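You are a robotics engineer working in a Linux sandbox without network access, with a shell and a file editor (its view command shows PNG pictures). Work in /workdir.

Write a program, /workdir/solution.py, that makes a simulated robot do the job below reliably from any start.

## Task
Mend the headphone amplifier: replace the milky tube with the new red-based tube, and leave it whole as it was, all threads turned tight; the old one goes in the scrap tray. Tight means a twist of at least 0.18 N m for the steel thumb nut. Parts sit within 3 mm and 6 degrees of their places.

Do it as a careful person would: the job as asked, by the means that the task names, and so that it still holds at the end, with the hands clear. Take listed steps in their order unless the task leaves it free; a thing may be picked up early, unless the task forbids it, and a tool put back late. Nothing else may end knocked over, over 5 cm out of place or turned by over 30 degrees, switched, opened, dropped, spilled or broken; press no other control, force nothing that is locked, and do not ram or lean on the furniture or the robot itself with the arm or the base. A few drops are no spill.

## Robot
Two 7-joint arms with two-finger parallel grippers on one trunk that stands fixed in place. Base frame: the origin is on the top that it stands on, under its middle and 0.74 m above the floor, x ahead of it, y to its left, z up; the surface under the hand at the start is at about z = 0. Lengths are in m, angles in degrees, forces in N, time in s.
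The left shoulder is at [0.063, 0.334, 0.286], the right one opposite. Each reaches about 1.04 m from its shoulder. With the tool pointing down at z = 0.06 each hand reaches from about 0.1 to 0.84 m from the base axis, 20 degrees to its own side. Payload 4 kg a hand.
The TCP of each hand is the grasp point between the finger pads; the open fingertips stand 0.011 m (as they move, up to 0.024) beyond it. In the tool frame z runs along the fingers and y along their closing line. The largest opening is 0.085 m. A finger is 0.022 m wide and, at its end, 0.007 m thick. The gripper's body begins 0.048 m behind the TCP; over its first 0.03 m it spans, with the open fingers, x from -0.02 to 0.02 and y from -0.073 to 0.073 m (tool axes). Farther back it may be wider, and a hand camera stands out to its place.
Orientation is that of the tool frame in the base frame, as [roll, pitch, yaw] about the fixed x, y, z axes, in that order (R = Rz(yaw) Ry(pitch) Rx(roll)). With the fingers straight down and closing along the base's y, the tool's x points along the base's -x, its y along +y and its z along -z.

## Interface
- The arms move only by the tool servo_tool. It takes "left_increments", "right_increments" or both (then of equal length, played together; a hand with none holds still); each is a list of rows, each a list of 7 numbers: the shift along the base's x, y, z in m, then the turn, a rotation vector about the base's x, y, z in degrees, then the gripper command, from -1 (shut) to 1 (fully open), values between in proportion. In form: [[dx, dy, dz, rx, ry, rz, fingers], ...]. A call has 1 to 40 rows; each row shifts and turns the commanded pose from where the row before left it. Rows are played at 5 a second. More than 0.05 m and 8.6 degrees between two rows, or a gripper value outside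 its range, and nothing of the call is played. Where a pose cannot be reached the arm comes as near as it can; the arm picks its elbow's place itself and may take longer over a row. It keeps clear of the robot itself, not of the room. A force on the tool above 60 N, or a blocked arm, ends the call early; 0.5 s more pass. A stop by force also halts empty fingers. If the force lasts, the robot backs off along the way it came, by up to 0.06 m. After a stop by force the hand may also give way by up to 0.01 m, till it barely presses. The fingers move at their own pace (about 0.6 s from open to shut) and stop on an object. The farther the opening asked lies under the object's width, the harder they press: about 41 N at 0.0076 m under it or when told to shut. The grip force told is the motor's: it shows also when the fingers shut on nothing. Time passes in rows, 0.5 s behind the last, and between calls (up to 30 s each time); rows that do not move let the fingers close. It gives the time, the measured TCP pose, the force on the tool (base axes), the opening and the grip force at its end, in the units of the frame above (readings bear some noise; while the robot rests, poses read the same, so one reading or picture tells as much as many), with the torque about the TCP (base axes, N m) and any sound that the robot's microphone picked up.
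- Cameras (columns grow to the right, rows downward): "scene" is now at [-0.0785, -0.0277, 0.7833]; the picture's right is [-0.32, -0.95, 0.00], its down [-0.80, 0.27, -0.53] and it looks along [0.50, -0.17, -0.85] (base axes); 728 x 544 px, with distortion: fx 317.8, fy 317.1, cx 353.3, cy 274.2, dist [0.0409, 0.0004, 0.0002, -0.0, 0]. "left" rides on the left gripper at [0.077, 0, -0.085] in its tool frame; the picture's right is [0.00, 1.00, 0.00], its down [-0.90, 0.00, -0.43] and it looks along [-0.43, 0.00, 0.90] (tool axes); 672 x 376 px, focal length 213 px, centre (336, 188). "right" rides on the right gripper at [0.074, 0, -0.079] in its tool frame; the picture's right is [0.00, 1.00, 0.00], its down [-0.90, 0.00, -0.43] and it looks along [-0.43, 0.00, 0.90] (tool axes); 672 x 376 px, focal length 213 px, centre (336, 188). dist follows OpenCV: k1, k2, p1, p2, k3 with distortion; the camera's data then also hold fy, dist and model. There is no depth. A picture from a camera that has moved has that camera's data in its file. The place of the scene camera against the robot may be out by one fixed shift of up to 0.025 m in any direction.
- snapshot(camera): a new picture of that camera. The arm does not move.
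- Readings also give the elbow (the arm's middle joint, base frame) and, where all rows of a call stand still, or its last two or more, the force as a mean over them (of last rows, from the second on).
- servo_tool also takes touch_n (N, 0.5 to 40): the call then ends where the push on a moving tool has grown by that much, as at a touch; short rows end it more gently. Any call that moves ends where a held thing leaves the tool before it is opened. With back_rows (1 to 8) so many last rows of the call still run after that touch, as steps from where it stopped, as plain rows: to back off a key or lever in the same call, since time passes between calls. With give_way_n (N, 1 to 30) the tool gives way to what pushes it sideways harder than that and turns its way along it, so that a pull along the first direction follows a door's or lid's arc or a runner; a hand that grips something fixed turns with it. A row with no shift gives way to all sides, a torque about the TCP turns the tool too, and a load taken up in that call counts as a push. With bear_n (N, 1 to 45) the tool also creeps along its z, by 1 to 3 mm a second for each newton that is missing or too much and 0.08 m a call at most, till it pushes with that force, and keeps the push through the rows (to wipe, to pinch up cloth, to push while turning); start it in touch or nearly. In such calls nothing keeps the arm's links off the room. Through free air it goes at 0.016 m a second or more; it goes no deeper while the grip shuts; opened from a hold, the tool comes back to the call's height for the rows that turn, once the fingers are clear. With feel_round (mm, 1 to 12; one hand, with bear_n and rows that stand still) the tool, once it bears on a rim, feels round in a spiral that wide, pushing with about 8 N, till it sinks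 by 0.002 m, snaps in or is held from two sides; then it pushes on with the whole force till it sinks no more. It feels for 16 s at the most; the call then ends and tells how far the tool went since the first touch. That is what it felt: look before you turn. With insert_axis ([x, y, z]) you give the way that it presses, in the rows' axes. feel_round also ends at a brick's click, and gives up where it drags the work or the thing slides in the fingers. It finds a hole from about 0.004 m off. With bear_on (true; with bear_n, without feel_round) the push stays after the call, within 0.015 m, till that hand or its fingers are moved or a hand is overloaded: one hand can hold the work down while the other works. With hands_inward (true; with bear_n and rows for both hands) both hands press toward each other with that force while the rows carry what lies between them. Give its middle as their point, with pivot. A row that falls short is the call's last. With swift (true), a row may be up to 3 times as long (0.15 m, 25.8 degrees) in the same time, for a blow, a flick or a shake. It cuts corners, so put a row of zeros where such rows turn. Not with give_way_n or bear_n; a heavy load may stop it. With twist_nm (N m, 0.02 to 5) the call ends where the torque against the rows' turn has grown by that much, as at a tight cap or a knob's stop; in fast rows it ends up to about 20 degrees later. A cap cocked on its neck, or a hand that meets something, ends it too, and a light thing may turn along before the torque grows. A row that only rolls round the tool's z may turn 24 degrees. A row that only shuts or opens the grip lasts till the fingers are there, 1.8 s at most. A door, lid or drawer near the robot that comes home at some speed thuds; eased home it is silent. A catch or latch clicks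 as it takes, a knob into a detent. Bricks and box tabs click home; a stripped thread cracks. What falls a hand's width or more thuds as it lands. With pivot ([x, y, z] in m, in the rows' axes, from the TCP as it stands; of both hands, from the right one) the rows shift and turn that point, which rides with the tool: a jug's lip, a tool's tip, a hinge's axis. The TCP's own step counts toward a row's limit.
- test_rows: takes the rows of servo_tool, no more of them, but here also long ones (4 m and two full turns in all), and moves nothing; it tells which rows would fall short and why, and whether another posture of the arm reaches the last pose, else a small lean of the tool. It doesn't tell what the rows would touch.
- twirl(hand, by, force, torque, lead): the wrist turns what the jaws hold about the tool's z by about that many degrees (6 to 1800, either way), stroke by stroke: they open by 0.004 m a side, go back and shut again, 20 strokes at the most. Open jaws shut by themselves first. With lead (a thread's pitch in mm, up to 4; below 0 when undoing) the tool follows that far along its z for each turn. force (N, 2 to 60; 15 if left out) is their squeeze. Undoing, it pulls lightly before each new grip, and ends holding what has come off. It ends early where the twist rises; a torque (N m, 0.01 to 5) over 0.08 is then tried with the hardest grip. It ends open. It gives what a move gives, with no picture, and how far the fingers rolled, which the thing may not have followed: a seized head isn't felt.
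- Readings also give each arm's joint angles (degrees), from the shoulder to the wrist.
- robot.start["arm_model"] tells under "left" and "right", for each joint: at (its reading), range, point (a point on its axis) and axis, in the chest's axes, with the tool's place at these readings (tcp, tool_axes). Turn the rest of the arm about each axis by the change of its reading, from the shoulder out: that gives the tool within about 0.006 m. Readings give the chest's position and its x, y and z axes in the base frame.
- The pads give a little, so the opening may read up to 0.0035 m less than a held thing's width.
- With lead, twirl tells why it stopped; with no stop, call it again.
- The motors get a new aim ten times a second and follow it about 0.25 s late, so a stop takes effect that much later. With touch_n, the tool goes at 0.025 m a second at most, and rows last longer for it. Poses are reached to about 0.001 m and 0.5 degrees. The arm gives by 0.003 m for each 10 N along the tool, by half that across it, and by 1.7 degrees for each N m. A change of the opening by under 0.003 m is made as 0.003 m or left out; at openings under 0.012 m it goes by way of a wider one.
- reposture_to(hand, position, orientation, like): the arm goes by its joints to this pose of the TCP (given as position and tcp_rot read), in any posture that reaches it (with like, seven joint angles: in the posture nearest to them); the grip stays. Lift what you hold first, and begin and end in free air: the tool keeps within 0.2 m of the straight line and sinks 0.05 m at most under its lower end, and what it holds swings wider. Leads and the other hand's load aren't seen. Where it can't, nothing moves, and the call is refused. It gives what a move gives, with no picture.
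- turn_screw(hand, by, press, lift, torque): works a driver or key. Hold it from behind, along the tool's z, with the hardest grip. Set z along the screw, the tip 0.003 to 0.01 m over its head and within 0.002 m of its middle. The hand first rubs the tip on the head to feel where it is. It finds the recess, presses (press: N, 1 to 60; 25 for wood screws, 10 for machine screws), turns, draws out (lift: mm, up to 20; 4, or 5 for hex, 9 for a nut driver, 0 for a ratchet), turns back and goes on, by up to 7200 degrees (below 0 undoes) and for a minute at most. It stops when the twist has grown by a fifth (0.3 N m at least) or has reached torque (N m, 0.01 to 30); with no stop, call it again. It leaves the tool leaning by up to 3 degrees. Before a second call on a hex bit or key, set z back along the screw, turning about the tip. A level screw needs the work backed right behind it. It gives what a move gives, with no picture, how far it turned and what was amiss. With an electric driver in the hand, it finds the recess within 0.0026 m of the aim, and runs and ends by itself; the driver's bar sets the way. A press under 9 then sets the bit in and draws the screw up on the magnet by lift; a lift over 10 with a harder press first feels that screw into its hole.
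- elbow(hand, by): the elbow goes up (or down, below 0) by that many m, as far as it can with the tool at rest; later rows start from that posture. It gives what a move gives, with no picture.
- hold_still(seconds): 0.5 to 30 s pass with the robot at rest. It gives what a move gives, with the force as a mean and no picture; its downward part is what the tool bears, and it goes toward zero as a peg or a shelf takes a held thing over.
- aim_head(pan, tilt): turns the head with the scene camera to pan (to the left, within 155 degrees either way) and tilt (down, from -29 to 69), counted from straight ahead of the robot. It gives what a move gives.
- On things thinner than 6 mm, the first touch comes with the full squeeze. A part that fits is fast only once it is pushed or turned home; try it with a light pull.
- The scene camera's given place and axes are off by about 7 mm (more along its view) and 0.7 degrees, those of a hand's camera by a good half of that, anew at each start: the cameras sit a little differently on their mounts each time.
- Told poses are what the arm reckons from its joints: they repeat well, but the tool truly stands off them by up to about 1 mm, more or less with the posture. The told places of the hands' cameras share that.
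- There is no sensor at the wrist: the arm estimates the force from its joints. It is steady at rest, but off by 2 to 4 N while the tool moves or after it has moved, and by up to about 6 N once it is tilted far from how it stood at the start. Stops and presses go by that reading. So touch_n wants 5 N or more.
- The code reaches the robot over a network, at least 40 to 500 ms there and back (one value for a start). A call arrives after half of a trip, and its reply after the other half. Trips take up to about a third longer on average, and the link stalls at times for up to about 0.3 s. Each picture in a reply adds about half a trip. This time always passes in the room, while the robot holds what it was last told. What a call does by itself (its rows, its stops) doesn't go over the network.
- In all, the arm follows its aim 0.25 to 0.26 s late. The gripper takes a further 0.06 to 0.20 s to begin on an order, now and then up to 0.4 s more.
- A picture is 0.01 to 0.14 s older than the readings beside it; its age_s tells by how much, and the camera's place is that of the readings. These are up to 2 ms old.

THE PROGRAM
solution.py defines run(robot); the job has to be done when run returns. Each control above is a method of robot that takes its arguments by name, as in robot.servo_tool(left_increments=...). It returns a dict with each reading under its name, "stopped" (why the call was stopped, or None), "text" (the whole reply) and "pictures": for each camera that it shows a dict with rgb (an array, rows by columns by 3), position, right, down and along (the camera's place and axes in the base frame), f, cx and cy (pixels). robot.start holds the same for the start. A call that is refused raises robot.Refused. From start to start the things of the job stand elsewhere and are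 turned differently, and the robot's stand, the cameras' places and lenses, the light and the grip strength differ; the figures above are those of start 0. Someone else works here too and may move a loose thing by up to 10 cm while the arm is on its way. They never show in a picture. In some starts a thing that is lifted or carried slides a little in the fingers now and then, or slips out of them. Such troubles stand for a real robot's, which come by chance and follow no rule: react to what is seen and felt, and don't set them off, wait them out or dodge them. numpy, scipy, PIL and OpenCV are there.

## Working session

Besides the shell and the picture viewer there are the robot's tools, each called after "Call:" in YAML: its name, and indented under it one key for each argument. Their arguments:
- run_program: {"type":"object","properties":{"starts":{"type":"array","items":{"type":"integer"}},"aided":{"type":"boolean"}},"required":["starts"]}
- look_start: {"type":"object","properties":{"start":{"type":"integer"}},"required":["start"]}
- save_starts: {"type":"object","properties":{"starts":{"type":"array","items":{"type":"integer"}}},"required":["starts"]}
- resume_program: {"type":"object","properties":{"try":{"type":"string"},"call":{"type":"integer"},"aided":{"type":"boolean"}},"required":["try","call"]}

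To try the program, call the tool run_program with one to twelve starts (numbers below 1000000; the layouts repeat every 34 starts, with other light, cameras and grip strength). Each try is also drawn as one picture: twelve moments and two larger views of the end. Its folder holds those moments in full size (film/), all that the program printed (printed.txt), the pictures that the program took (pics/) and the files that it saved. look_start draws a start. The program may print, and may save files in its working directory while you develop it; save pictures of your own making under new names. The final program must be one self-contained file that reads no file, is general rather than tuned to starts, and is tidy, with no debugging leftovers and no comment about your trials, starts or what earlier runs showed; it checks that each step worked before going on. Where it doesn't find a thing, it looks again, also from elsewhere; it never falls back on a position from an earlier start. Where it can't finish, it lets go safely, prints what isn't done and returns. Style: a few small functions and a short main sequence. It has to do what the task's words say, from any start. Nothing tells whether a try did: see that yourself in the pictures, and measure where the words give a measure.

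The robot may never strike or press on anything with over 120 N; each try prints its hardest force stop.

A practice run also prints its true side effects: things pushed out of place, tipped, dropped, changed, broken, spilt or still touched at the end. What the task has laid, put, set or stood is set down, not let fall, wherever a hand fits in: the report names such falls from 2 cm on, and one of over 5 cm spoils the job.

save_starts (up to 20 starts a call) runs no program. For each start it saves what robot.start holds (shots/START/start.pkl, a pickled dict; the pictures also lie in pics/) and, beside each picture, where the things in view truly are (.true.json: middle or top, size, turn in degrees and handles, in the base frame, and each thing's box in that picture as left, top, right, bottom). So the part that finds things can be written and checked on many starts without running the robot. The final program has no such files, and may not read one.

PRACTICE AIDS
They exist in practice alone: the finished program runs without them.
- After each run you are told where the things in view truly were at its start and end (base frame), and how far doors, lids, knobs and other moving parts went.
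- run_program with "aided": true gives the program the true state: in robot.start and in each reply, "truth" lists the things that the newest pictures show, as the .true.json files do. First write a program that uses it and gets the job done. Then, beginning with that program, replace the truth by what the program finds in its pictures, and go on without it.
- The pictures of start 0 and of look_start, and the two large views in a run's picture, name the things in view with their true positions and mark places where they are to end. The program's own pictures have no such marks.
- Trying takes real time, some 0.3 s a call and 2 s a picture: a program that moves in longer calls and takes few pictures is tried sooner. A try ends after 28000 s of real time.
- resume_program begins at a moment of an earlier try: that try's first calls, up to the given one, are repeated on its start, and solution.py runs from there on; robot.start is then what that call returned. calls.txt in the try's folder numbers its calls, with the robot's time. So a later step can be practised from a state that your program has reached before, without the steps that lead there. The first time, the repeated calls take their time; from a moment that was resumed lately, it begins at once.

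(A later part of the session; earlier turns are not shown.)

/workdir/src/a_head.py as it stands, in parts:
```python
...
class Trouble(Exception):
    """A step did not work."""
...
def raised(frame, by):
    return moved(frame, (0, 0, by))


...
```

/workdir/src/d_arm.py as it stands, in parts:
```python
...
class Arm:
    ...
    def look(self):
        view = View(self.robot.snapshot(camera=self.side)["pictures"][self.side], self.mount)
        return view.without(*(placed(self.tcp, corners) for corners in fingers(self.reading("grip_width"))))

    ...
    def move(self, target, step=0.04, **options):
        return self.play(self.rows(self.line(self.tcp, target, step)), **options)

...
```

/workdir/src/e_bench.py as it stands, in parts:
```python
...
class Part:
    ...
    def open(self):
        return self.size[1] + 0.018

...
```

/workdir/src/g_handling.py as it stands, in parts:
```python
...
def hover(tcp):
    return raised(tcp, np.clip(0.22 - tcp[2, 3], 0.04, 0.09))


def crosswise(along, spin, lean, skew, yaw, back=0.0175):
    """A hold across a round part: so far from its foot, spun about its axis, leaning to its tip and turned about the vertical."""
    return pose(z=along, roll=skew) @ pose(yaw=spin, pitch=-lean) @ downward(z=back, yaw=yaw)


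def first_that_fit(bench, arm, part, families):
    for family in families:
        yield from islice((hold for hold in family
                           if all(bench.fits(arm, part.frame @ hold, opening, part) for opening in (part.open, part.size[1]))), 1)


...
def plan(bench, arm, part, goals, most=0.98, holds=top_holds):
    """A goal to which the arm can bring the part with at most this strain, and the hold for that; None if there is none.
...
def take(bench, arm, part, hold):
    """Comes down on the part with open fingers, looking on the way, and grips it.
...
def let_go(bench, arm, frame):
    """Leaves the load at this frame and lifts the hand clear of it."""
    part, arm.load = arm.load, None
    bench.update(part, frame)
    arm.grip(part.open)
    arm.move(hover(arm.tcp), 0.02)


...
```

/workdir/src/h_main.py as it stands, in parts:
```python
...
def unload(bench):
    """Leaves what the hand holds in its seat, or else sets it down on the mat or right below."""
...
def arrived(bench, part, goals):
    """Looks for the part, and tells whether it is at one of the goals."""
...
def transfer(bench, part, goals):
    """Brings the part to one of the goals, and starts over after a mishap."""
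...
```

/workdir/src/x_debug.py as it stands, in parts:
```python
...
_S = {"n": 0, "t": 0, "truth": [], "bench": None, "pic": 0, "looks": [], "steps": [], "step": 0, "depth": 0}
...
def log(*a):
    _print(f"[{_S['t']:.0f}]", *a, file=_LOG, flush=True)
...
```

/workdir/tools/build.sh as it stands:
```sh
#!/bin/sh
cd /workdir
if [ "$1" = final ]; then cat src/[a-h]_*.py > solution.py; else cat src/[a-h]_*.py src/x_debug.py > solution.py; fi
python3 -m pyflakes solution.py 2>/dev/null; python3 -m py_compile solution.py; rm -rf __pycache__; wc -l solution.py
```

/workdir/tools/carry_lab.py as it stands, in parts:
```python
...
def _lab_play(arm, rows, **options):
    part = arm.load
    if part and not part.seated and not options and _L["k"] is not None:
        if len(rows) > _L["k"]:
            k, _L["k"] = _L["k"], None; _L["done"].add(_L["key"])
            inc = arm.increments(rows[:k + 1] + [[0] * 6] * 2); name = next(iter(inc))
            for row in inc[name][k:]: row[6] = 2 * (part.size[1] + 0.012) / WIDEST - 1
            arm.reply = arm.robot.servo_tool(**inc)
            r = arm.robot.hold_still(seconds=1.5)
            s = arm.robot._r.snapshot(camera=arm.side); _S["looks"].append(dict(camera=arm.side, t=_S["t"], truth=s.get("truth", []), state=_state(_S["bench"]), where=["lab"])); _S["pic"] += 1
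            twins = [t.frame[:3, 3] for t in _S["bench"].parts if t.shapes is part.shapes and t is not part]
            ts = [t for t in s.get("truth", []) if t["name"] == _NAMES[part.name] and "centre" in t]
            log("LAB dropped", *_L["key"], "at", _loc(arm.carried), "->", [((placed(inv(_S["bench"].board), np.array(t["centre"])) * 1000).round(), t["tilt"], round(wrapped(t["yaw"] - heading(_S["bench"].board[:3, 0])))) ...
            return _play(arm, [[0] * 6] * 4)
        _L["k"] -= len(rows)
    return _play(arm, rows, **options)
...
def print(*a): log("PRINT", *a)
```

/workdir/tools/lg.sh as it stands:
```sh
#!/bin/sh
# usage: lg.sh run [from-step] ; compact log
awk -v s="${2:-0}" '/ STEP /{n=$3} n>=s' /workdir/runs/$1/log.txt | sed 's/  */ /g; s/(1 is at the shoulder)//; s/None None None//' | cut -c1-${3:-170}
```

Call:
run_program:
  starts: [0,1,2,3,4,5,7,10]
  aided: true

```text
start 0: the program ran to its end; ended at 563 s after 251 calls; force stops 0; side effects: ta cage is still touched; picture: runs/058_start0/film.png
truly, at the start (base frame, m): tube shield middle [0.366, -0.129, 0.097], turned 135.0 degrees; tube cage middle [0.366, -0.129, 0.105], turned 135.0 degrees; output tube middle [0.395, -0.159, 0.096], turned 135.0 degrees; output tube middle [0.336, -0.1, 0.096], turned 135.0 degrees; red-based tube middle [0.315, 0.068, 0.014], turned -23.0 degrees; steel thumb nut middle [0.416, -0.18, 0.158], turned 135.0 degrees; steel thumb nut middle [0.315, -0.078, 0.158], turned 135.0 degrees; scrap top [0.525, -0.278, 0.014], turned 135.0 degrees; headphone amplifier middle [0.343, -0.152, 0.085], turned 135.0 degrees; blue tape carton middle [0.279, -0.583, 0.009], turned 132.0 degrees; scrap tray middle [0.525, -0.278,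 0.023], turned 135.0 degrees; red tape carton middle [0.389, -0.7, 0.009], turned 139.0 degrees; black project board middle [0.311, -0.184, 0.011], turned 135.0 degrees
truly, at the end (base frame, m): tube shield middle [0.365, -0.13, 0.097], turned 135.0 degrees; retainer bar middle [0.367, -0.129, 0.142], turned 135.0 degrees; tube cage middle [0.012, -0.122, 0.065], turned -37.0 degrees; output tube middle [0.396, -0.159, 0.096], turned 135.0 degrees; output tube middle [0.336, -0.099, 0.096], turned 135.0 degrees; red-based tube middle [0.425, -0.394, 0.046], turned -85.0 degrees; steel thumb nut middle [0.414, -0.321, 0.018], turned 150.0 degrees; steel thumb nut middle [0.129, 0.01, 0.018], turned -60.0 degrees; scrap top [0.525, -0.278, 0.014], turned 135.0 degrees; headphone amplifier middle [0.343, -0.152, 0.085], turned 135.0 degrees; black project board middle [0.311, -0.184, 0.011], turned 135.0 degrees; scrap tray middle [0.525, -0.278, 0.023], turned 135.0 degrees
^^^^^^^^^^^^^^^
TypeError: LAB gives up: the cage is not where it was

end 6 cpu 107

start 1: the program ran to its end; ended at 520 s after 215 calls; force stops 0; side effects: none; picture: runs/058_start1/film.png
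truly, at the start (base frame, m): tube shield middle [0.183, -0.1, 0.097], turned -90.0 degrees; tube cage middle [0.183, -0.1, 0.105], turned -90.0 degrees; red-based tube middle [0.197, -0.302, 0.024], turned 46.0 degrees; steel thumb nut middle [0.183, -0.028, 0.158], turned -90.0 degrees; steel thumb nut middle [0.183, -0.172, 0.158], turned -90.0 degrees; scrap top [0.175, 0.118, 0.014], turned -90.0 degrees; blue tape carton middle [0.565, 0.16, 0.009], turned -93.0 degrees; amp leaflet middle [0.539, -0.575, 0.133], turned -88.0 degrees; headphone amplifier middle [0.215, -0.1, 0.085], turned -90.0 degrees; black project board middle [0.26, -0.1, 0.011], turned -90.0 degrees
truly, at the end (base frame, m): tube shield middle [0.182, -0.1, 0.097], turned -90.0 degrees; retainer bar middle [0.182, -0.1, 0.142], turned -90.0 degrees; tube cage middle [0.228, -0.155, 0.144], turned -85.0 degrees; output tube middle [0.181, -0.058, 0.096], turned -90.0 degrees; output tube middle [0.182, -0.142, 0.096], turned -90.0 degrees; red-based tube middle [0.327, 0.071, 0.046], turned 59.0 degrees; steel thumb nut middle [0.356, 0.145, 0.018], turned 165.0 degrees; steel thumb nut middle [0.208, -0.277, 0.018], turned -13.0 degrees; scrap top [0.175, 0.118, 0.014], turned -90.0 degrees; headphone amplifier middle [0.213, -0.1, 0.085], turned -90.0 degrees; black project board middle [0.26, -0.1, 0.011], turned -90.0 degrees; yellow band t-shirt middle [0.273, -0.665, 0.035], its own corners (two of the hem, then the upper outer ends) [[0.193, -0.659, 0.002], [0.272, -0.639, 0.001], [0.291, -0.763, 0.001], [0.213, -0.592, 0.003]], the middle of its top edge [0.366, -0.717, 0.002], 18% lying open; small brown tray middle [0.098, -0.768, 0.009], turned -90.0 degrees; scrap tray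 middle [0.175, 0.118, 0.023], turned -90.0 degrees
^^^^^^^^^^^
TypeError: LAB gives up: there is no way to move the cage

end 6 cpu 147

start 2: the program ran to its end; ended at 646 s after 264 calls; force stops 0; side effects: ta worn was dropped, not set down; picture: runs/058_start2/film.png
truly, at the start (base frame, m): tube shield middle [0.233, 0.25, 0.097], turned -90.0 degrees; tube cage middle [0.233, 0.25, 0.105], turned -90.0 degrees; red-based tube middle [0.139, -0.001, 0.014], turned -43.0 degrees; steel thumb nut middle [0.233, 0.322, 0.158], turned -90.0 degrees; steel thumb nut middle [0.233, 0.178, 0.158], turned -90.0 degrees; scrap top [0.225, 0.468, 0.014], turned -90.0 degrees; headphone amplifier middle [0.265, 0.25, 0.085], turned -90.0 degrees; black project board middle [0.31, 0.25, 0.011], turned -90.0 degrees; amp leaflet middle [0.582, -0.185, 0.133], turned -89.0 degrees; scrap tray middle [0.225, 0.468, 0.023], turned -90.0 degrees
truly, at the end (base frame, m): tube shield middle [0.215, 0.075, 0.048], turned -150.0 degrees; retainer bar middle [0.311, 0.25, 0.118], turned -89.0 degrees; tube cage middle [0.351, 0.086, 0.038], turned -156.0 degrees; output tube middle [0.232, 0.291, 0.096], turned -90.0 degrees; output tube middle [0.233, 0.207, 0.096], turned -90.0 degrees; red-based tube middle [0.408, -0.014, 0.046], turned 146.0 degrees; steel thumb nut middle [0.289, -0.016, 0.018], turned -164.0 degrees; steel thumb nut middle [0.349, -0.014, 0.018], turned -45.0 degrees; milky tube middle [0.101, 0.374, 0.014], turned 51.0 degrees; scrap top [0.226, 0.468, 0.014], turned -89.0 degrees; headphone amplifier middle [0.265, 0.249, 0.085], turned -90.0 degrees; scrap tray middle [0.226, 0.468, 0.023], turned -89.0 degrees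; black project board middle [0.31, 0.25, 0.011], turned -90.0 degrees; small brown tray middle [0.148, -0.418, 0.009], turned -90.0 degrees
^^^^^
TypeError: LAB gives up: there is no way to move the milky tube

end 10 cpu 312

start 3: the program ran to its end; ended at 488 s after 228 calls; force stops 0; side effects: none; picture: runs/058_start3/film.png
truly, at the start (base frame, m): tube shield middle [0.183, -0.1, 0.097], turned -90.0 degrees; tube cage middle [0.183, -0.1, 0.105], turned -90.0 degrees; red-based tube middle [0.087, -0.117, 0.014], turned 140.0 degrees; steel thumb nut middle [0.183, -0.028, 0.158], turned -90.0 degrees; steel thumb nut middle [0.183, -0.172, 0.158], turned -90.0 degrees; scrap top [0.175, 0.118, 0.014], turned -90.0 degrees; amp leaflet middle [0.518, -0.476, 0.133], turned -92.0 degrees; blue tape carton middle [0.565, 0.16, 0.009], turned -93.0 degrees; red tape carton middle [0.57, 0.32, 0.009], turned -86.0 degrees; yellow band t-shirt middle [0.273, -0.665, 0.035], its own corners (two of the hem, then the upper outer ends) [[0.193, -0.659, 0.002], [0.272, -0.639, 0.001], [0.291, -0.763, 0.001], [0.213, -0.592, 0.003]], the middle of its top edge [0.366, -0.717, 0.002], 18% lying open; headphone amplifier middle [0.215, -0.1, 0.085], turned -90.0 degrees
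truly, at the end (base frame, m): tube shield middle [0.182, -0.1, 0.097], turned -90.0 degrees; retainer bar middle [0.22, -0.101, 0.063], turned -92.0 degrees; tube cage middle [0.343, -0.215, 0.056], turned -90.0 degrees; output tube middle [0.182, -0.058, 0.096], turned -90.0 degrees; output tube middle [0.182, -0.142, 0.096], turned -90.0 degrees; red-based tube middle [0.359, 0.115, 0.046], turned 51.0 degrees; steel thumb nut middle [0.283, 0.069, 0.018], turned -165.0 degrees; steel thumb nut middle [0.208, -0.276, 0.018], turned -15.0 degrees; milky tube middle [0.182, -0.1, 0.096], turned -90.0 degrees; scrap top [0.175, 0.118, 0.014], turned -90.0 degrees; headphone amplifier middle [0.214, -0.1, 0.085], turned -90.0 degrees; black project board middle [0.26, -0.1, 0.011], turned -90.0 degrees; scrap tray middle [0.175, 0.118, 0.023], turned -90.0 degrees; yellow band t-shirt middle [0.273, -0.665, 0.035], its own corners (two of the hem, then the upper outer ends) [[0.193, -0.659, 0.002], [0.272, -0.639, 0.001], [0.291, -0.763, 0.001], [0.213, -0.592, 0.003]], the middle of its top edge [0.366, -0.717, 0.002], 18% lying open; small brown tray middle [0.098, -0.768, 0.009], turned -90.0 degrees
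^^^
TypeError: LAB gives up: there is no way to move the retainer bar

end 7 cpu 65

start 4: the program ran to its end; ended at 549 s after 220 calls; force stops 0; side effects: none; picture: runs/058_start4/film.png
truly, at the start (base frame, m): tube shield middle [0.366, -0.129, 0.097], turned 135.0 degrees; tube cage middle [0.366, -0.129, 0.105], turned 135.0 degrees; output tube middle [0.395, -0.159, 0.096], turned 135.0 degrees; output tube middle [0.336, -0.1, 0.096], turned 135.0 degrees; red-based tube middle [0.326, 0.056, 0.014], turned 32.0 degrees; steel thumb nut middle [0.416, -0.18, 0.158], turned 135.0 degrees; steel thumb nut middle [0.315, -0.078, 0.158], turned 135.0 degrees; scrap top [0.525, -0.278, 0.014], turned 135.0 degrees; headphone amplifier middle [0.343, -0.152, 0.085], turned 135.0 degrees; black project board middle [0.311, -0.184, 0.011], turned 135.0 degrees; scrap tray middle [0.525, -0.278, 0.023], turned 135.0 degrees
truly, at the end (base frame, m): tube shield middle [0.365, -0.131, 0.097], turned 135.0 degrees; retainer bar middle [0.365, -0.131, 0.142], turned 135.0 degrees; tube cage middle [0.061, 0.165, 0.028], turned -128.0 degrees; output tube middle [0.395, -0.16, 0.096], turned 135.0 degrees; output tube middle [0.336, -0.101, 0.096], turned 135.0 degrees; red-based tube middle [0.423, -0.395, 0.046], turned 140.0 degrees; steel thumb nut middle [0.415, -0.322, 0.018], turned 150.0 degrees; steel thumb nut middle [0.129, 0.009, 0.018], turned -60.0 degrees; scrap top [0.526, -0.278, 0.014], turned 135.0 degrees; headphone amplifier middle [0.343, -0.153, 0.085], turned 135.0 degrees; black project board middle [0.311, -0.184, 0.011], turned 135.0 degrees; scrap tray middle [0.526, -0.278, 0.023], turned 135.0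 degrees
^^^^^^^^^^^^^^^^
TypeError: LAB gives up: the fingers missed the cage

end 6 cpu 94

start 5: the program ran to its end; ended at 1165 s after 530 calls; force stops 0; side effects: ta tube on the floor; picture: runs/058_start5/film.png
truly, at the start (base frame, m): tube shield middle [0.183, -0.1, 0.097], turned -90.0 degrees; tube cage middle [0.183, -0.1, 0.105], turned -90.0 degrees; output tube middle [0.183, -0.058, 0.096], turned -90.0 degrees; steel thumb nut middle [0.183, -0.028, 0.158], turned -90.0 degrees; steel thumb nut middle [0.183, -0.172, 0.158], turned -90.0 degrees; scrap top [0.175, 0.118, 0.014], turned -90.0 degrees; amp leaflet middle [0.538, -0.54, 0.133], turned -90.0 degrees; blue tape carton middle [0.565, 0.16, 0.009], turned -93.0 degrees; yellow band t-shirt middle [0.273, -0.665, 0.035], its own corners (two of the hem, then the upper outer ends) [[0.193, -0.659, 0.002], [0.272, -0.639, 0.001], [0.291, -0.763, 0.001], [0.213, -0.592, 0.003]], the middle of its top edge [0.366, -0.717, 0.002], 18% lying open; headphone amplifier middle [0.215, -0.1, 0.085], turned -90.0 degrees; black project board middle [0.26, -0.1, 0.011], turned -90.0 degrees
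truly, at the end (base frame, m): tube shield middle [0.183, -0.1, 0.097], turned -90.0 degrees; tube cage middle [0.183, -0.1, 0.105], turned -90.0 degrees; steel thumb nut middle [0.183, -0.028, 0.158], turned -90.0 degrees; steel thumb nut middle [0.183, -0.172, 0.158], turned -90.0 degrees; scrap top [0.175, 0.118, 0.014], turned -90.0 degrees; yellow band t-shirt middle [0.273, -0.665, 0.035], its own corners (two of the hem, then the upper outer ends) [[0.193, -0.659, 0.002], [0.272, -0.639, 0.001], [0.291, -0.763, 0.001], [0.213, -0.592, 0.003]], the middle of its top edge [0.366, -0.717, 0.002], 18% lying open; small brown tray middle [0.098, -0.768, 0.009], turned -90.0 degrees; blue patch plug middle [0.02, 0.607, 0.006], turned 0.0 degrees; orange patch lead middle [0.07, 0.563, 0.003]; blue patch plug middle [-0.02, 0.607, 0.006], turned 0.0 degrees; blue patch lead middle [0.0, 0.507, 0.003]; orange patch plug middle [0.05, 0.463, 0.006], turned 0.0 degrees; orange cloth middle [0.31, 0.534, 0.018], its own corners [[0.297, 0.542, 0.001], [0.24, 0.448, 0.002], [0.333, 0.529, 0.003], [0.354, 0.663, -0.001]], 29% lying open; white patch lead middle [-0.07, 0.562, 0.003]; white patch plug middle [-0.05, 0.463, 0.006], turned 0.0 degrees
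end 3 cpu 86

start 7: the program ran to its end; ended at 1273 s after 571 calls; force stops 0; side effects: ta tube on the floor; ta worn was dropped, not set down; picture: runs/058_start7/film.png
truly, at the start (base frame, m): tube shield middle [0.366, -0.129, 0.097], turned 135.0 degrees; tube cage middle [0.366, -0.129, 0.105], turned 135.0 degrees; output tube middle [0.395, -0.159, 0.096], turned 135.0 degrees; output tube middle [0.336, -0.1, 0.096], turned 135.0 degrees; red-based tube middle [0.325, 0.055, 0.014], turned -40.0 degrees; steel thumb nut middle [0.416, -0.18, 0.158], turned 135.0 degrees; steel thumb nut middle [0.315, -0.078, 0.158], turned 135.0 degrees; scrap top [0.525, -0.278, 0.014], turned 135.0 degrees; headphone amplifier middle [0.343, -0.152, 0.085], turned 135.0 degrees; blue tape carton middle [0.279, -0.583, 0.009], turned 132.0 degrees; scrap tray middle [0.525, -0.278, 0.023], turned 135.0 degrees; black project board middle [0.311, -0.184, 0.011], turned 135.0 degrees; red tape carton middle [0.389, -0.7, 0.009], turned 139.0 degrees
truly, at the end (base frame, m): tube shield middle [0.351, -0.362, 0.048], turned 136.0 degrees; retainer bar middle [0.311, -0.184, 0.118], turned 135.0 degrees; tube cage middle [0.203, -0.045, 0.056], turned -135.0 degrees; output tube middle [0.396, -0.16, 0.096], turned 135.0 degrees; output tube middle [0.337, -0.1, 0.096], turned 135.0 degrees; steel thumb nut middle [0.416, -0.322, 0.018], turned 150.0 degrees; steel thumb nut middle [0.129, 0.008, 0.018], turned -60.0 degrees; milky tube middle [0.524, -0.285, 0.028], turned -161.0 degrees; scrap top [0.527, -0.279, 0.014], turned 135.0 degrees; headphone amplifier middle [0.343, -0.153, 0.085], turned 135.0 degrees; black project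 board middle [0.311, -0.184, 0.011], turned 135.0 degrees; scrap tray middle [0.527, -0.279, 0.023], turned 135.0 degrees; blue tape carton middle [0.279, -0.583, 0.009], turned 132.0 degrees; red tape carton middle [0.389, -0.7, 0.009], turned 139.0 degrees
^^^^^^^^^^^^^^^^^
TypeError: LAB gives up: the new tube was not found

end 11 cpu 115

start 10: the program ran to its end; ended at 686 s after 289 calls; force stops 0; side effects: none; picture: runs/058_start10/film.png
truly, at the start (base frame, m): tube shield middle [0.233, 0.25, 0.097], turned -90.0 degrees; tube cage middle [0.233, 0.25, 0.105], turned -90.0 degrees; output tube middle [0.233, 0.292, 0.096], turned -90.0 degrees; output tube middle [0.233, 0.208, 0.096], turned -90.0 degrees; red-based tube middle [0.074, -0.073, 0.014], turned -141.0 degrees; steel thumb nut middle [0.233, 0.322, 0.158], turned -90.0 degrees; steel thumb nut middle [0.233, 0.178, 0.158], turned -90.0 degrees; scrap top [0.225, 0.468, 0.014], turned -90.0 degrees; headphone amplifier middle [0.265, 0.25, 0.085], turned -90.0 degrees; scrap tray middle [0.225, 0.468, 0.023], turned -90.0 degrees; black project board middle [0.31, 0.25, 0.011], turned -90.0 degrees; red tape carton middle [0.62, 0.67, 0.009], turned -86.0 degrees; amp leaflet middle [0.593, -0.15, 0.133], turned -90.0 degrees; blue tape carton middle [0.615, 0.51, 0.009], turned -93.0 degrees; orange cloth middle [0.36, 0.884, 0.018], its own corners [[0.347, 0.892, 0.001], [0.29, 0.798, 0.002], [0.383, 0.879, 0.003], [0.404, 1.013, -0.001]], 29% lying open
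truly, at the end (base frame, m): tube shield middle [0.213, 0.074, 0.048], turned -151.0 degrees; retainer bar middle [0.31, 0.25, 0.118], turned -89.0 degrees; tube cage middle [0.381, 0.032, 0.046], turned -160.0 degrees; output tube middle [0.232, 0.291, 0.096], turned -89.0 degrees; output tube middle [0.233, 0.207, 0.096], turned -89.0 degrees; red-based tube middle [0.34, -0.123, 0.014], turned -141.0 degrees; steel thumb nut middle [0.289, -0.016, 0.018], turned 105.0 degrees; steel thumb nut middle [0.408, -0.015, 0.018], turned 77.0 degrees; milky tube middle [0.27, 0.288, 0.073], turned -7.0 degrees; scrap top [0.225, 0.468, 0.014], turned -90.0 degrees; headphone amplifier middle [0.265, 0.249, 0.085], turned -89.0 degrees; black project board middle [0.31, 0.25, 0.011], turned -90.0 degrees; scrap tray middle [0.225, 0.468, 0.023], turned -90.0 degrees; orange patch plug middle [0.14, 0.813, 0.006], turned 0.0 degrees; orange patch plug middle [0.1, 0.813, 0.006], turned 0.0 degrees; white patch plug middle [0.0, 0.813, 0.006], turned 0.0 degrees
^^^^^
TypeError: LAB gives up: there is no way to move the milky tube

end 10 cpu 308
```

```bash
cd /workdir; for d in runs/058_start*; do echo "== $d"; grep -h "LAB dropped\|PRINT" $d/log.txt | sed 's/  */ /g; s/PRINT Trying again://; s/array//g; s/LAB dropped//' | cut -c1-190 | uniq -f1 | head -12; done; tools/lg.sh 058_start5 2 170 | head -40
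```

```text
== runs/058_start0
[480]  cage on_the_mat at 86.3 27.6 195.1 / 0 -0 45 -> [(([254., 246., 65.]), 147, -172)]
[482]  the cage slipped out of the fingers
[508]  the fingers missed the cage
[522]  the cage is not where it was
[549]  the fingers missed the cage
== runs/058_start1
[457]  cage on_the_mat at 58.0 79.5 194.0 / -0 0 0 -> [(([ 55., 46., 144.]), 35, 5)]
[459]  the cage slipped out of the fingers
[459]  there is no way to move the cage
== runs/058_start10
[439]  cage on_the_mat at 88.3 26.8 194.9 / -0 -0 -45 -> [(([218., 148., 46.]), 100, -70)]
[441]  the cage slipped out of the fingers
[497]  the shield does not come to rest where it should
[575]  milky tube in_the_tray at 1.0 -2.2 103.4 / -0 -0 1 -> [(([-39., 37., 73.]), 92, 83)]
[577]  the milky tube slipped out of the fingers
[620]  there is no way to move the milky tube
== runs/058_start2
[402]  cage on_the_mat at 101.2 32.1 195.3 / -0 0 -52 -> [(([165., 118., 38.]), 90, -66)]
[404]  the cage slipped out of the fingers
[453]  the shield does not come to rest where it should
[529]  milky tube in_the_tray at -88.3 -7.0 197.4 / -6 16 10 -> [(([-125., -130., 14.]), 92, 141)]
[531]  the milky tube slipped out of the fingers
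[544]  there is no way to move the milky tube
== runs/058_start3
[483]  retainer bar on_the_mat at 0.2 38.2 195.1 / 0 0 0 -> [(([ 1., 37., 63.]), 0, -2)]
[484]  the retainer bar slipped out of the fingers
[484]  there is no way to move the retainer bar
== runs/058_start4
[490]  cage on_the_mat at 115.7 37.3 194.8 / 0 0 60 -> [(([424., 8., 28.]), 90, 97)]
[492]  the cage slipped out of the fingers
[500]  the cage is not where it was
== runs/058_start5
[266]  the new tube was not found
[1152] PRINT Stopped: the new tube could not be put on the mat. Not done: stand the new tube up, open the amplifier, scrap the milky tube, put the new tube in, close the amplifier, screw bot
== runs/058_start7
[520]  cage on_the_mat at -1.2 0.2 175.8 / -0 -0 -0 -> [(([ -0., -0., 105.]), 0, -1)]
[523]  the cage slipped out of the fingers
[575]  retainer bar on_the_mat at -0.6 -0.3 194.5 / -0 0 -0 -> [(([ -1., -1., 142.]), 0, 0)]
[578]  the retainer bar slipped out of the fingers
[670]  milky tube in_the_tray at -242.5 7.2 201.0 / -0 52 -30 -> []
[672]  the milky tube slipped out of the fingers
[799]  the milky tube does not come to rest where it should
[1098]  new tube in_its_seat at -76.0 47.8 195.0 / -0 -0 -40 -> [(([ -71., -354., -726.]), 92, -22)]
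[1100]  the new tube slipped out of the fingers
[1187]  the new tube was not found
[48] STEP 2 find_new_tube
[74] #9 tube 0.22 -425.4 422.3 0.0 / 0 0 90 err [484.7 832.9 21.5] tilt 92
[91] #11 tube 0.39 401.8 -99.7 14.6 / -179 89 -100 err [-3.2 -0.3 -0.1] tilt 92
[130] #12 tube 0.46 395.8 -99.4 14.6 / 178 89 -101 err [-2.7 7.1 -0.1] tilt 92
[130] #12 tube 0.72 392.5 -98.9 14.6 / -178 89 -105 err [-3.3 5.2 -0.2] tilt 92
[130] STEP 3 transfer new tube
[130] plan left new tube on_the_mat 0.85 tippi None 
[130] plan right new tube on_the_mat 0.85 tippi -215.0 175.0 10.0 / 0 0 -120 hold -13.0 0.0 57.1 / 180 -50 0 cpu 2.0
[142] #13 tube 0.40 401.1 -94.3 14.6 / 178 89 -110 err [ 1.1 -4.1 -0.1] tilt 92
[153] took 0.026 35.4 q [-35. 48. 8. 123. 14. 49. 13.] F [1.4 0.1 2.5]
[155] slide servo_tool new tube [ 3. -1. 0.] tilt 92 z 0.038
[158] slide servo_tool new tube [ 3. -1. -13.] tilt 76 z 0.244
[165] slide servo_tool new tube [-10. 6. 3.] tilt 15 z 0.235
[173] push True from -213.8 174.9 100.6 / 0 -0 -120 to -215.4 175.0 7.7 / 0 -0 -120 F [ 0.2 -0.8 -0.7]
[173] let go new tube -215.4 175.0 7.7 / 0 -0 -120 F [ 0.2 -0.8 -0.7] w 0.0256
[177] ! servo_tool ['heard: thud, thud'] [0.3702, 0.1078, 0.2203] [0.9, 0.1, -0.8] 0.0444
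[266] PRINT Trying again: the new tube was not found
[356] PRINT Trying again: the new tube was not found
[443] PRINT Trying again: the new tube was not found
[531] PRINT Trying again: the new tube was not found
[618] PRINT Trying again: the new tube was not found
[706] PRINT Trying again: the new tube was not found
[796] PRINT Trying again: the new tube was not found
[885] PRINT Trying again: the new tube was not found
[974] PRINT Trying again: the new tube was not found
[1064] PRINT Trying again: the new tube was not found
[1152] PRINT Trying again: the new tube was not found
[1152] PRINT Stopped: the new tube could not be put on the mat. Not done: stand the new tube up, open the amplifier, scrap the milky tube, put the new tube in, close the 
```

```bash
cd /workdir && for d in runs/0[345]*_start*; do [ -f $d/log.txt ] || continue; awk '/STEP 4 /{exit} /slide .*new tube/' $d/log.txt | sed 's/  */ /g; s/slide servo_tool new tube//; s/\[ /[/; s/\. / /g' | awk -v d=$(basename $d) '{l=l" |"$0} END{if(l) print d l}'; done | cut -c1-190 | grep -E "tilt ([4-9]|[1-7][0-9]|8[0-5]|9[6-9]|1[0-9][0-9]) |-[5-9]\.\]|-1[0-9]\.\]"; echo; grep -h "slide" runs/0[45]*/log.txt | grep -v "new tube\|nut" | sed 's/  */ /g; s/slide servo_tool//' | cut -c1-70 | grep -v "tilt 0" | head -20; sed -n '/ 15[0-9]\.\| 16[0-9]\.\| 17[0-9]\./p' runs/058_start5/calls.txt
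```

```text
036_start26 |[109]  [-0 4 0.] tilt 91 z 0.039 |[115]  [4 -1 2.] tilt 120 z 0.242 |[159]  [1 -0 -3.] tilt 1 z 0.235
040_start9 |[91]  [10 4 -22.] tilt 98 z 0.045
046_start35 |[245]  [-1 -1 -6.] tilt 1 z 0.136
047_start47 |[78]  [-2 0 -5.] tilt 1 z 0.238
051_start65 |[81]  [2 2 -0.] tilt 76 z 0.238 |[88]  [-1 3 -0.] tilt 90 z 0.113
051_start70 |[83]  [1 -2 -2.] tilt 9 z 0.048
058_start5 |[155]  [3 -1 0.] tilt 92 z 0.038 |[158]  [3 -1 -13.] tilt 76 z 0.244 |[165]  [-10 6 3.] tilt 15 z 0.235

[989]  shield [ 4. 5. -0.] tilt 89 z 0.052
[1053]  shield [ 4. -1. -0.] tilt 90 z 0.054
[1157]  shield [ 4. 3. -0.] tilt 90 z 0.053
[521]  milky tube [ 1. -2. -4.] tilt 46 z 0.048
[534]  cage [ 2. 2. -88.] tilt 7 z 0.204
[1180]  shield [-2. -0. 5.] tilt 2 z 0.247
[721]  shield [-2. -2. -1.] tilt 90 z 0.057
[727]  shield [-2. 2. -0.] tilt 90 z 0.12
[731]  shield [-3. -0. 4.] tilt 85 z 0.095
[733]  shield [-3. -0. 3.] tilt 85 z 0.115
[738]  shield [ 6. 1. -2.] tilt 169 z 0.138
[743]  shield [ 6. 1. -3.] tilt 170 z 0.084
[746]  shield [ 6. 2. -5.] tilt 170 z 0.245
[752]  shield [-1. 7. -4.] tilt 170 z 0.245
[759]  shield [-2. 7. -3.] tilt 170 z 0.083
[762]  shield [-2. 7. -4.] tilt 169 z 0.244
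[765]  shield [ 8. 3. -4.] tilt 170 z 0.244
[770]  shield [ 7. 2. -4.] tilt 169 z 0.135
[772]  shield [ 7. 2. -3.] tilt 169 z 0.243
[775]  shield [ 2. 8. -4.] tilt 169 z 0.244
55 150.2 s servo_tool
56 151.1 s servo_tool
57 152.8 s servo_tool
58 154.9 s servo_tool
59 157.8 s servo_tool
60 165.1 s servo_tool
61 166.7 s servo_tool
62 172.6 s servo_tool
63 173.8 s servo_tool
64 175.5 s servo_tool
65 175.6 s snapshot
66 176.9 s servo_tool
67 179.2 s elbow
```

```bash
cd /workdir && cat > solution.py <<'E'
def run(robot):
    r = robot.snapshot(camera="right")
    print([t for t in r["truth"] if "red" in t["name"]], r["right_position"], r["right_tcp_rot"], r["right_grip_width"])
E
```

```text
(no output)
```

Call:
resume_program:
  try: "058_start5"
  call: 61
  aided: true

```text
start 5: the program crashed; ended at 167 s after 1 calls; force stops 0; side effects: ta tube is still touched; picture: runs/059_start5/film.png
truly, at the start (base frame, m): tube shield middle [0.183, -0.1, 0.097], turned -90.0 degrees; tube cage middle [0.183, -0.1, 0.105], turned -90.0 degrees; output tube middle [0.183, -0.058, 0.096], turned -90.0 degrees; steel thumb nut middle [0.183, -0.028, 0.158], turned -90.0 degrees; steel thumb nut middle [0.183, -0.172, 0.158], turned -90.0 degrees; scrap top [0.175, 0.118, 0.014], turned -90.0 degrees; amp leaflet middle [0.538, -0.54, 0.133], turned -90.0 degrees; blue tape carton middle [0.565, 0.16, 0.009], turned -93.0 degrees; yellow band t-shirt middle [0.273, -0.665, 0.035], its own corners (two of the hem, then the upper outer ends) [[0.193, -0.659, 0.002], [0.272, -0.639, 0.001], [0.291, -0.763, 0.001], [0.213, -0.592, 0.003]], the middle of its top edge [0.366, -0.717, 0.002], 18% lying open; headphone amplifier middle [0.215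, -0.1, 0.085], turned -90.0 degrees; black project board middle [0.26, -0.1, 0.011], turned -90.0 degrees
truly, at the end (base frame, m): tube shield middle [0.183, -0.1, 0.097], turned -90.0 degrees; tube cage middle [0.183, -0.1, 0.105], turned -90.0 degrees; output tube middle [0.183, -0.058, 0.096], turned -90.0 degrees; output tube middle [0.183, -0.142, 0.096], turned -90.0 degrees; red-based tube middle [0.348, 0.12, 0.139], turned 143.0 degrees; steel thumb nut middle [0.183, -0.028, 0.158], turned -90.0 degrees; steel thumb nut middle [0.183, -0.172, 0.158], turned -90.0 degrees; scrap top [0.175, 0.118, 0.014], turned -90.0 degrees; scrap tray middle [0.175, 0.118, 0.023], turned -90.0 degrees; blue tape carton middle [0.565, 0.16, 0.009], turned -93.0 degrees; headphone amplifier middle [0.215, -0.1, 0.085], turned -90.0 degrees; black project board middle [0.26, -0.1, 0.011], turned -90.0 degrees; red tape carton middle [0.57, 0.32, 0.009], turned -86.0 degrees; purple patch plug middle [0.12, 0.607, 0.006], turned 0.0 degrees; purple patch plug middle [0.16, 0.607, 0.006], turned 0.0 degrees; blue patch plug middle [0.02, 0.607, 0.006], turned 0.0 degrees
Traceback (most recent call last):
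  File "solution.py", line 3, in run
    print([t for t in r["truth"] if "red" in t["name"]], r["right_position"], r["right_tcp_rot"], r["right_grip_width"])
                                                         ~^^^^^^^^^^^^^^^^^^
KeyError: 'right_position'
```

```bash
cd /workdir && tools/build.sh; ls runs/059_start5/pics
```

```text
1466 solution.py
081_right.json
081_right.png
```

View /workdir/runs/059_start5/pics/062_right.png

```text
The path /workdir/runs/059_start5/pics/062_right.png does not exist. Please provide a valid path.
```

View /workdir/runs/059_start5/pics/081_right.png

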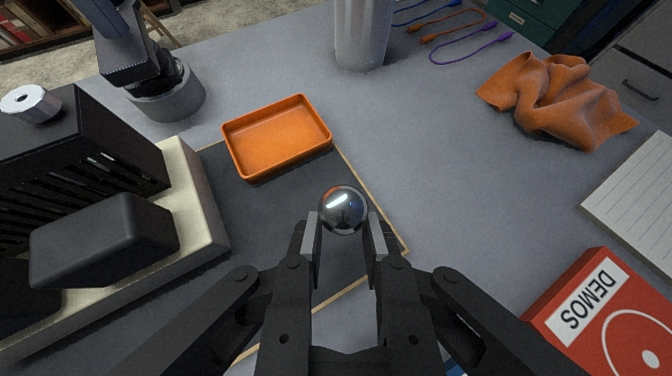

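```bash
cd /workdir && grep -h "plan .* new tube on_the_mat .* tippi .*hold" runs/04[679]*/log.txt runs/05[1578]*/log.txt | sed 's/.*plan \([a-z]*\) .*hold \(.*\) \/ \([^c]*\).*/\3/' | awk '{print $2, ($3>90||$3<-90)?"flip":"same"}' | sort | uniq -c; grep -h "plan .* new tube .* roomy .*hold" runs/04[679]*/log.txt runs/05[1578]*/log.txt | wc -l; grep -h "plan .* new tube on_the_mat .* tippi .*hold" runs/04[679]*/log.txt runs/05[1578]*/log.txt | sed 's/.*hold \(.*\) \/.*/\1/' | awk '{print int($3/5)*5}' | sort -n | uniq -c
```

```text
      3 -42 same
      6 -50 same
      3 -58 same
     20 58 flip
47
      4 30
      4 50
     24 55
```

```bash
cd /workdir && for d in runs/05[578]_start*; do echo "$(basename $d) $(grep -h "plan .* new tube \(on_the\|handy\|lying\).* hold" $d/log.txt | sed 's/.*plan \([a-z]*\) new tube \([a-z]*\)[a-z_]* \([0-9.]*\) .*hold /\1 \2 \3 /; s/cpu.*//' | tr '\n' '|')"; done | cut -c1-170
```

```text
055_start68 right handy 0.97 -16.3 -0.2 27.6 / 0 68 1 |right on 0.85 -16.7 2.9 56.7 / 180 58 170 |
055_start71 left handy 0.97 -17.0 -0.1 29.8 / 0 76 0 |left on 0.85 -16.7 -2.9 56.7 / 180 58 -170 |
055_start74 left handy 0.97 -16.5 -3.3 15.8 / -5 75 6 |left on 0.85 -12.0 0.0 59.5 / 180 -42 0 |
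055_start75 right handy 0.97 -17.4 -0.3 41.2 / -180 85 -179 |right on 0.85 -16.7 2.9 56.7 / 180 58 170 |
055_start76 left on 0.85 -14.2 2.5 55.2 / 180 -58 -10 |
055_start77 left handy 0.97 -16.5 0.7 27.4 / 41 63 42 |left on 0.85 -16.7 -2.9 56.7 / 180 58 -170 |
055_start78 left on 0.85 -13.0 0.0 57.1 / 180 -50 0 |
055_start79 left handy 0.97 -17.3 -2.5 22.9 / 1 -87 -172 |left handy 0.97 -17.3 -2.5 27.1 / -5 -89 -167 |left handy 0.97 -17.5 -0.8 34.2 / -90 -74 -87 |left on 0.85 -16.7
055_start80 left on 0.85 -13.6 0.0 54.6 / 180 58 180 |
055_start81 right on 0.85 -13.6 0.0 54.6 / 180 58 180 |
055_start82 left on 0.85 -13.6 0.0 54.6 / 180 58 180 |
055_start83 right handy 0.97 -15.9 -0.1 13.6 / 7 65 9 |right on 0.85 -13.6 0.0 54.6 / 180 58 180 |
057_start84 left handy 0.97 -15.1 2.5 42.5 / -145 54 -148 |left on 0.85 -16.7 -2.9 56.7 / 180 58 -170 |
057_start85 right on 0.85 -13.0 0.0 30.8 / 180 -50 0 |
057_start86 right handy 0.97 -15.4 0.7 31.4 / -0 62 -3 |left on 0.85 -16.7 -2.9 56.7 / 180 58 -170 |
057_start87 right on 0.85 -16.7 -2.9 56.7 / 180 58 -170 |
057_start88 left on 0.85 -13.8 0.0 31.5 / 180 -50 0 |
057_start89 right on 0.85 -16.7 2.9 56.7 / 180 58 170 |
057_start90 left handy 0.97 -17.4 0.9 37.8 / -0 83 -3 |left on 0.85 -16.7 -2.9 56.7 / 180 58 -170 |
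057_start91 left on 0.85 -16.7 -2.9 30.5 / 180 -58 10 |
057_start92 left handy 0.97 -17.2 -1.6 31.7 / -4 81 1 |left on 0.85 -12.0 0.0 59.5 / 180 -42 0 |
057_start93 right handy 0.97 -16.8 0.9 35.3 / 0 74 -3 |right on 0.85 -16.7 2.9 56.7 / 180 58 170 |
057_start94 right handy 0.97 -13.3 -0.0 28.4 / 0 49 0 |left on 0.85 -12.0 0.0 59.5 / 180 -42 0 |
057_start95 left handy 0.97 -16.2 -3.9 28.4 / 48 -63 142 |left on 0.85 -16.7 -2.9 56.7 / 180 58 -170 |
058_start0 right handy 0.97 -16.8 1.0 29.3 / 0 74 -3 |right on 0.85 -16.7 2.9 56.7 / 180 58 170 |
058_start1 left handy 0.97 -16.7 -4.1 30.4 / 0 80 14 |left on 0.85 -16.7 -2.9 56.7 / 180 58 -170 |
058_start10 left on 0.85 -13.0 0.0 57.1 / 180 -50 0 |
058_start2 right on 0.85 -13.0 0.0 30.8 / 180 -50 0 |
058_start3 left handy 0.97 -17.0 0.9 30.0 / -0 77 -3 |left on 0.85 -16.7 -2.9 56.7 / 180 58 -170 |
058_start4 left on 0.85 -16.7 -2.9 56.7 / 180 -58 10 |
058_start5 right on 0.85 -13.0 0.0 57.1 / 180 -50 0 |
058_start7 right handy 0.97 -16.2 0.5 27.3 / -0 68 -2 |right on 0.85 -16.7 2.9 56.7 / 180 58 170 |
```

```bash
cd /workdir && cat > tools/swing_lab.py <<'E'


# ================================================================ pictures of the tube in slanted holds
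_rng = np.random.default_rng()
def open_the_amplifier(bench):
    part, data = bench.new, []
    for k in range(40):
        if len(data) >= 14: break
        along = _rng.choice([_rng.uniform(0.038, 0.056), _rng.uniform(0.017, 0.03)], p=[0.75, 0.25])
        lean, back, yaw = _rng.uniform(28, 76), _rng.uniform(0.012, 0.024), _rng.choice([0, 180])
        arm = bench.arms[_rng.integers(2)] if k % 4 == 3 else bench.busy
        spins = list(_rng.permutation(np.arange(0, 360, 30)))
        holds = lambda b, a, p: first_that_fit(b, a, p, ([crosswise(along, s, lean, 0, yaw, back)] for s in spins))
        here = lambda b, p: [[p.frame]]
        found = plan(bench, arm, part, here, 0.9, holds)
        if not found: continue
        try:
            take(bench, arm, part, found[1]); start = arm.tcp
            arm.move(raised(arm.tcp, 0.01), 0.004); arm.move(hover(start), 0.02)
            arm.look(); data.append(dict(pic=_S["pic"], along=along, lean=lean, back=back, yaw=yaw, hold=arm.hold))
            arm.move(raised(start, 0.01), 0.02); arm.move(start, 0.003)
            let_go(bench, arm, part.frame)
        except Trouble as e:
            log("LAB", e); unload(bench)
        _pickle.dump(data, open("data.pkl", "wb"))
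        if not arrived(bench, part, on_the_mat): transfer(bench, part, on_the_mat)
    raise Trouble("lab over")
def print(*a): log("PRINT", *a)
E
tools/build.sh && cat tools/swing_lab.py >> solution.py
```

```text
1466 solution.py
```

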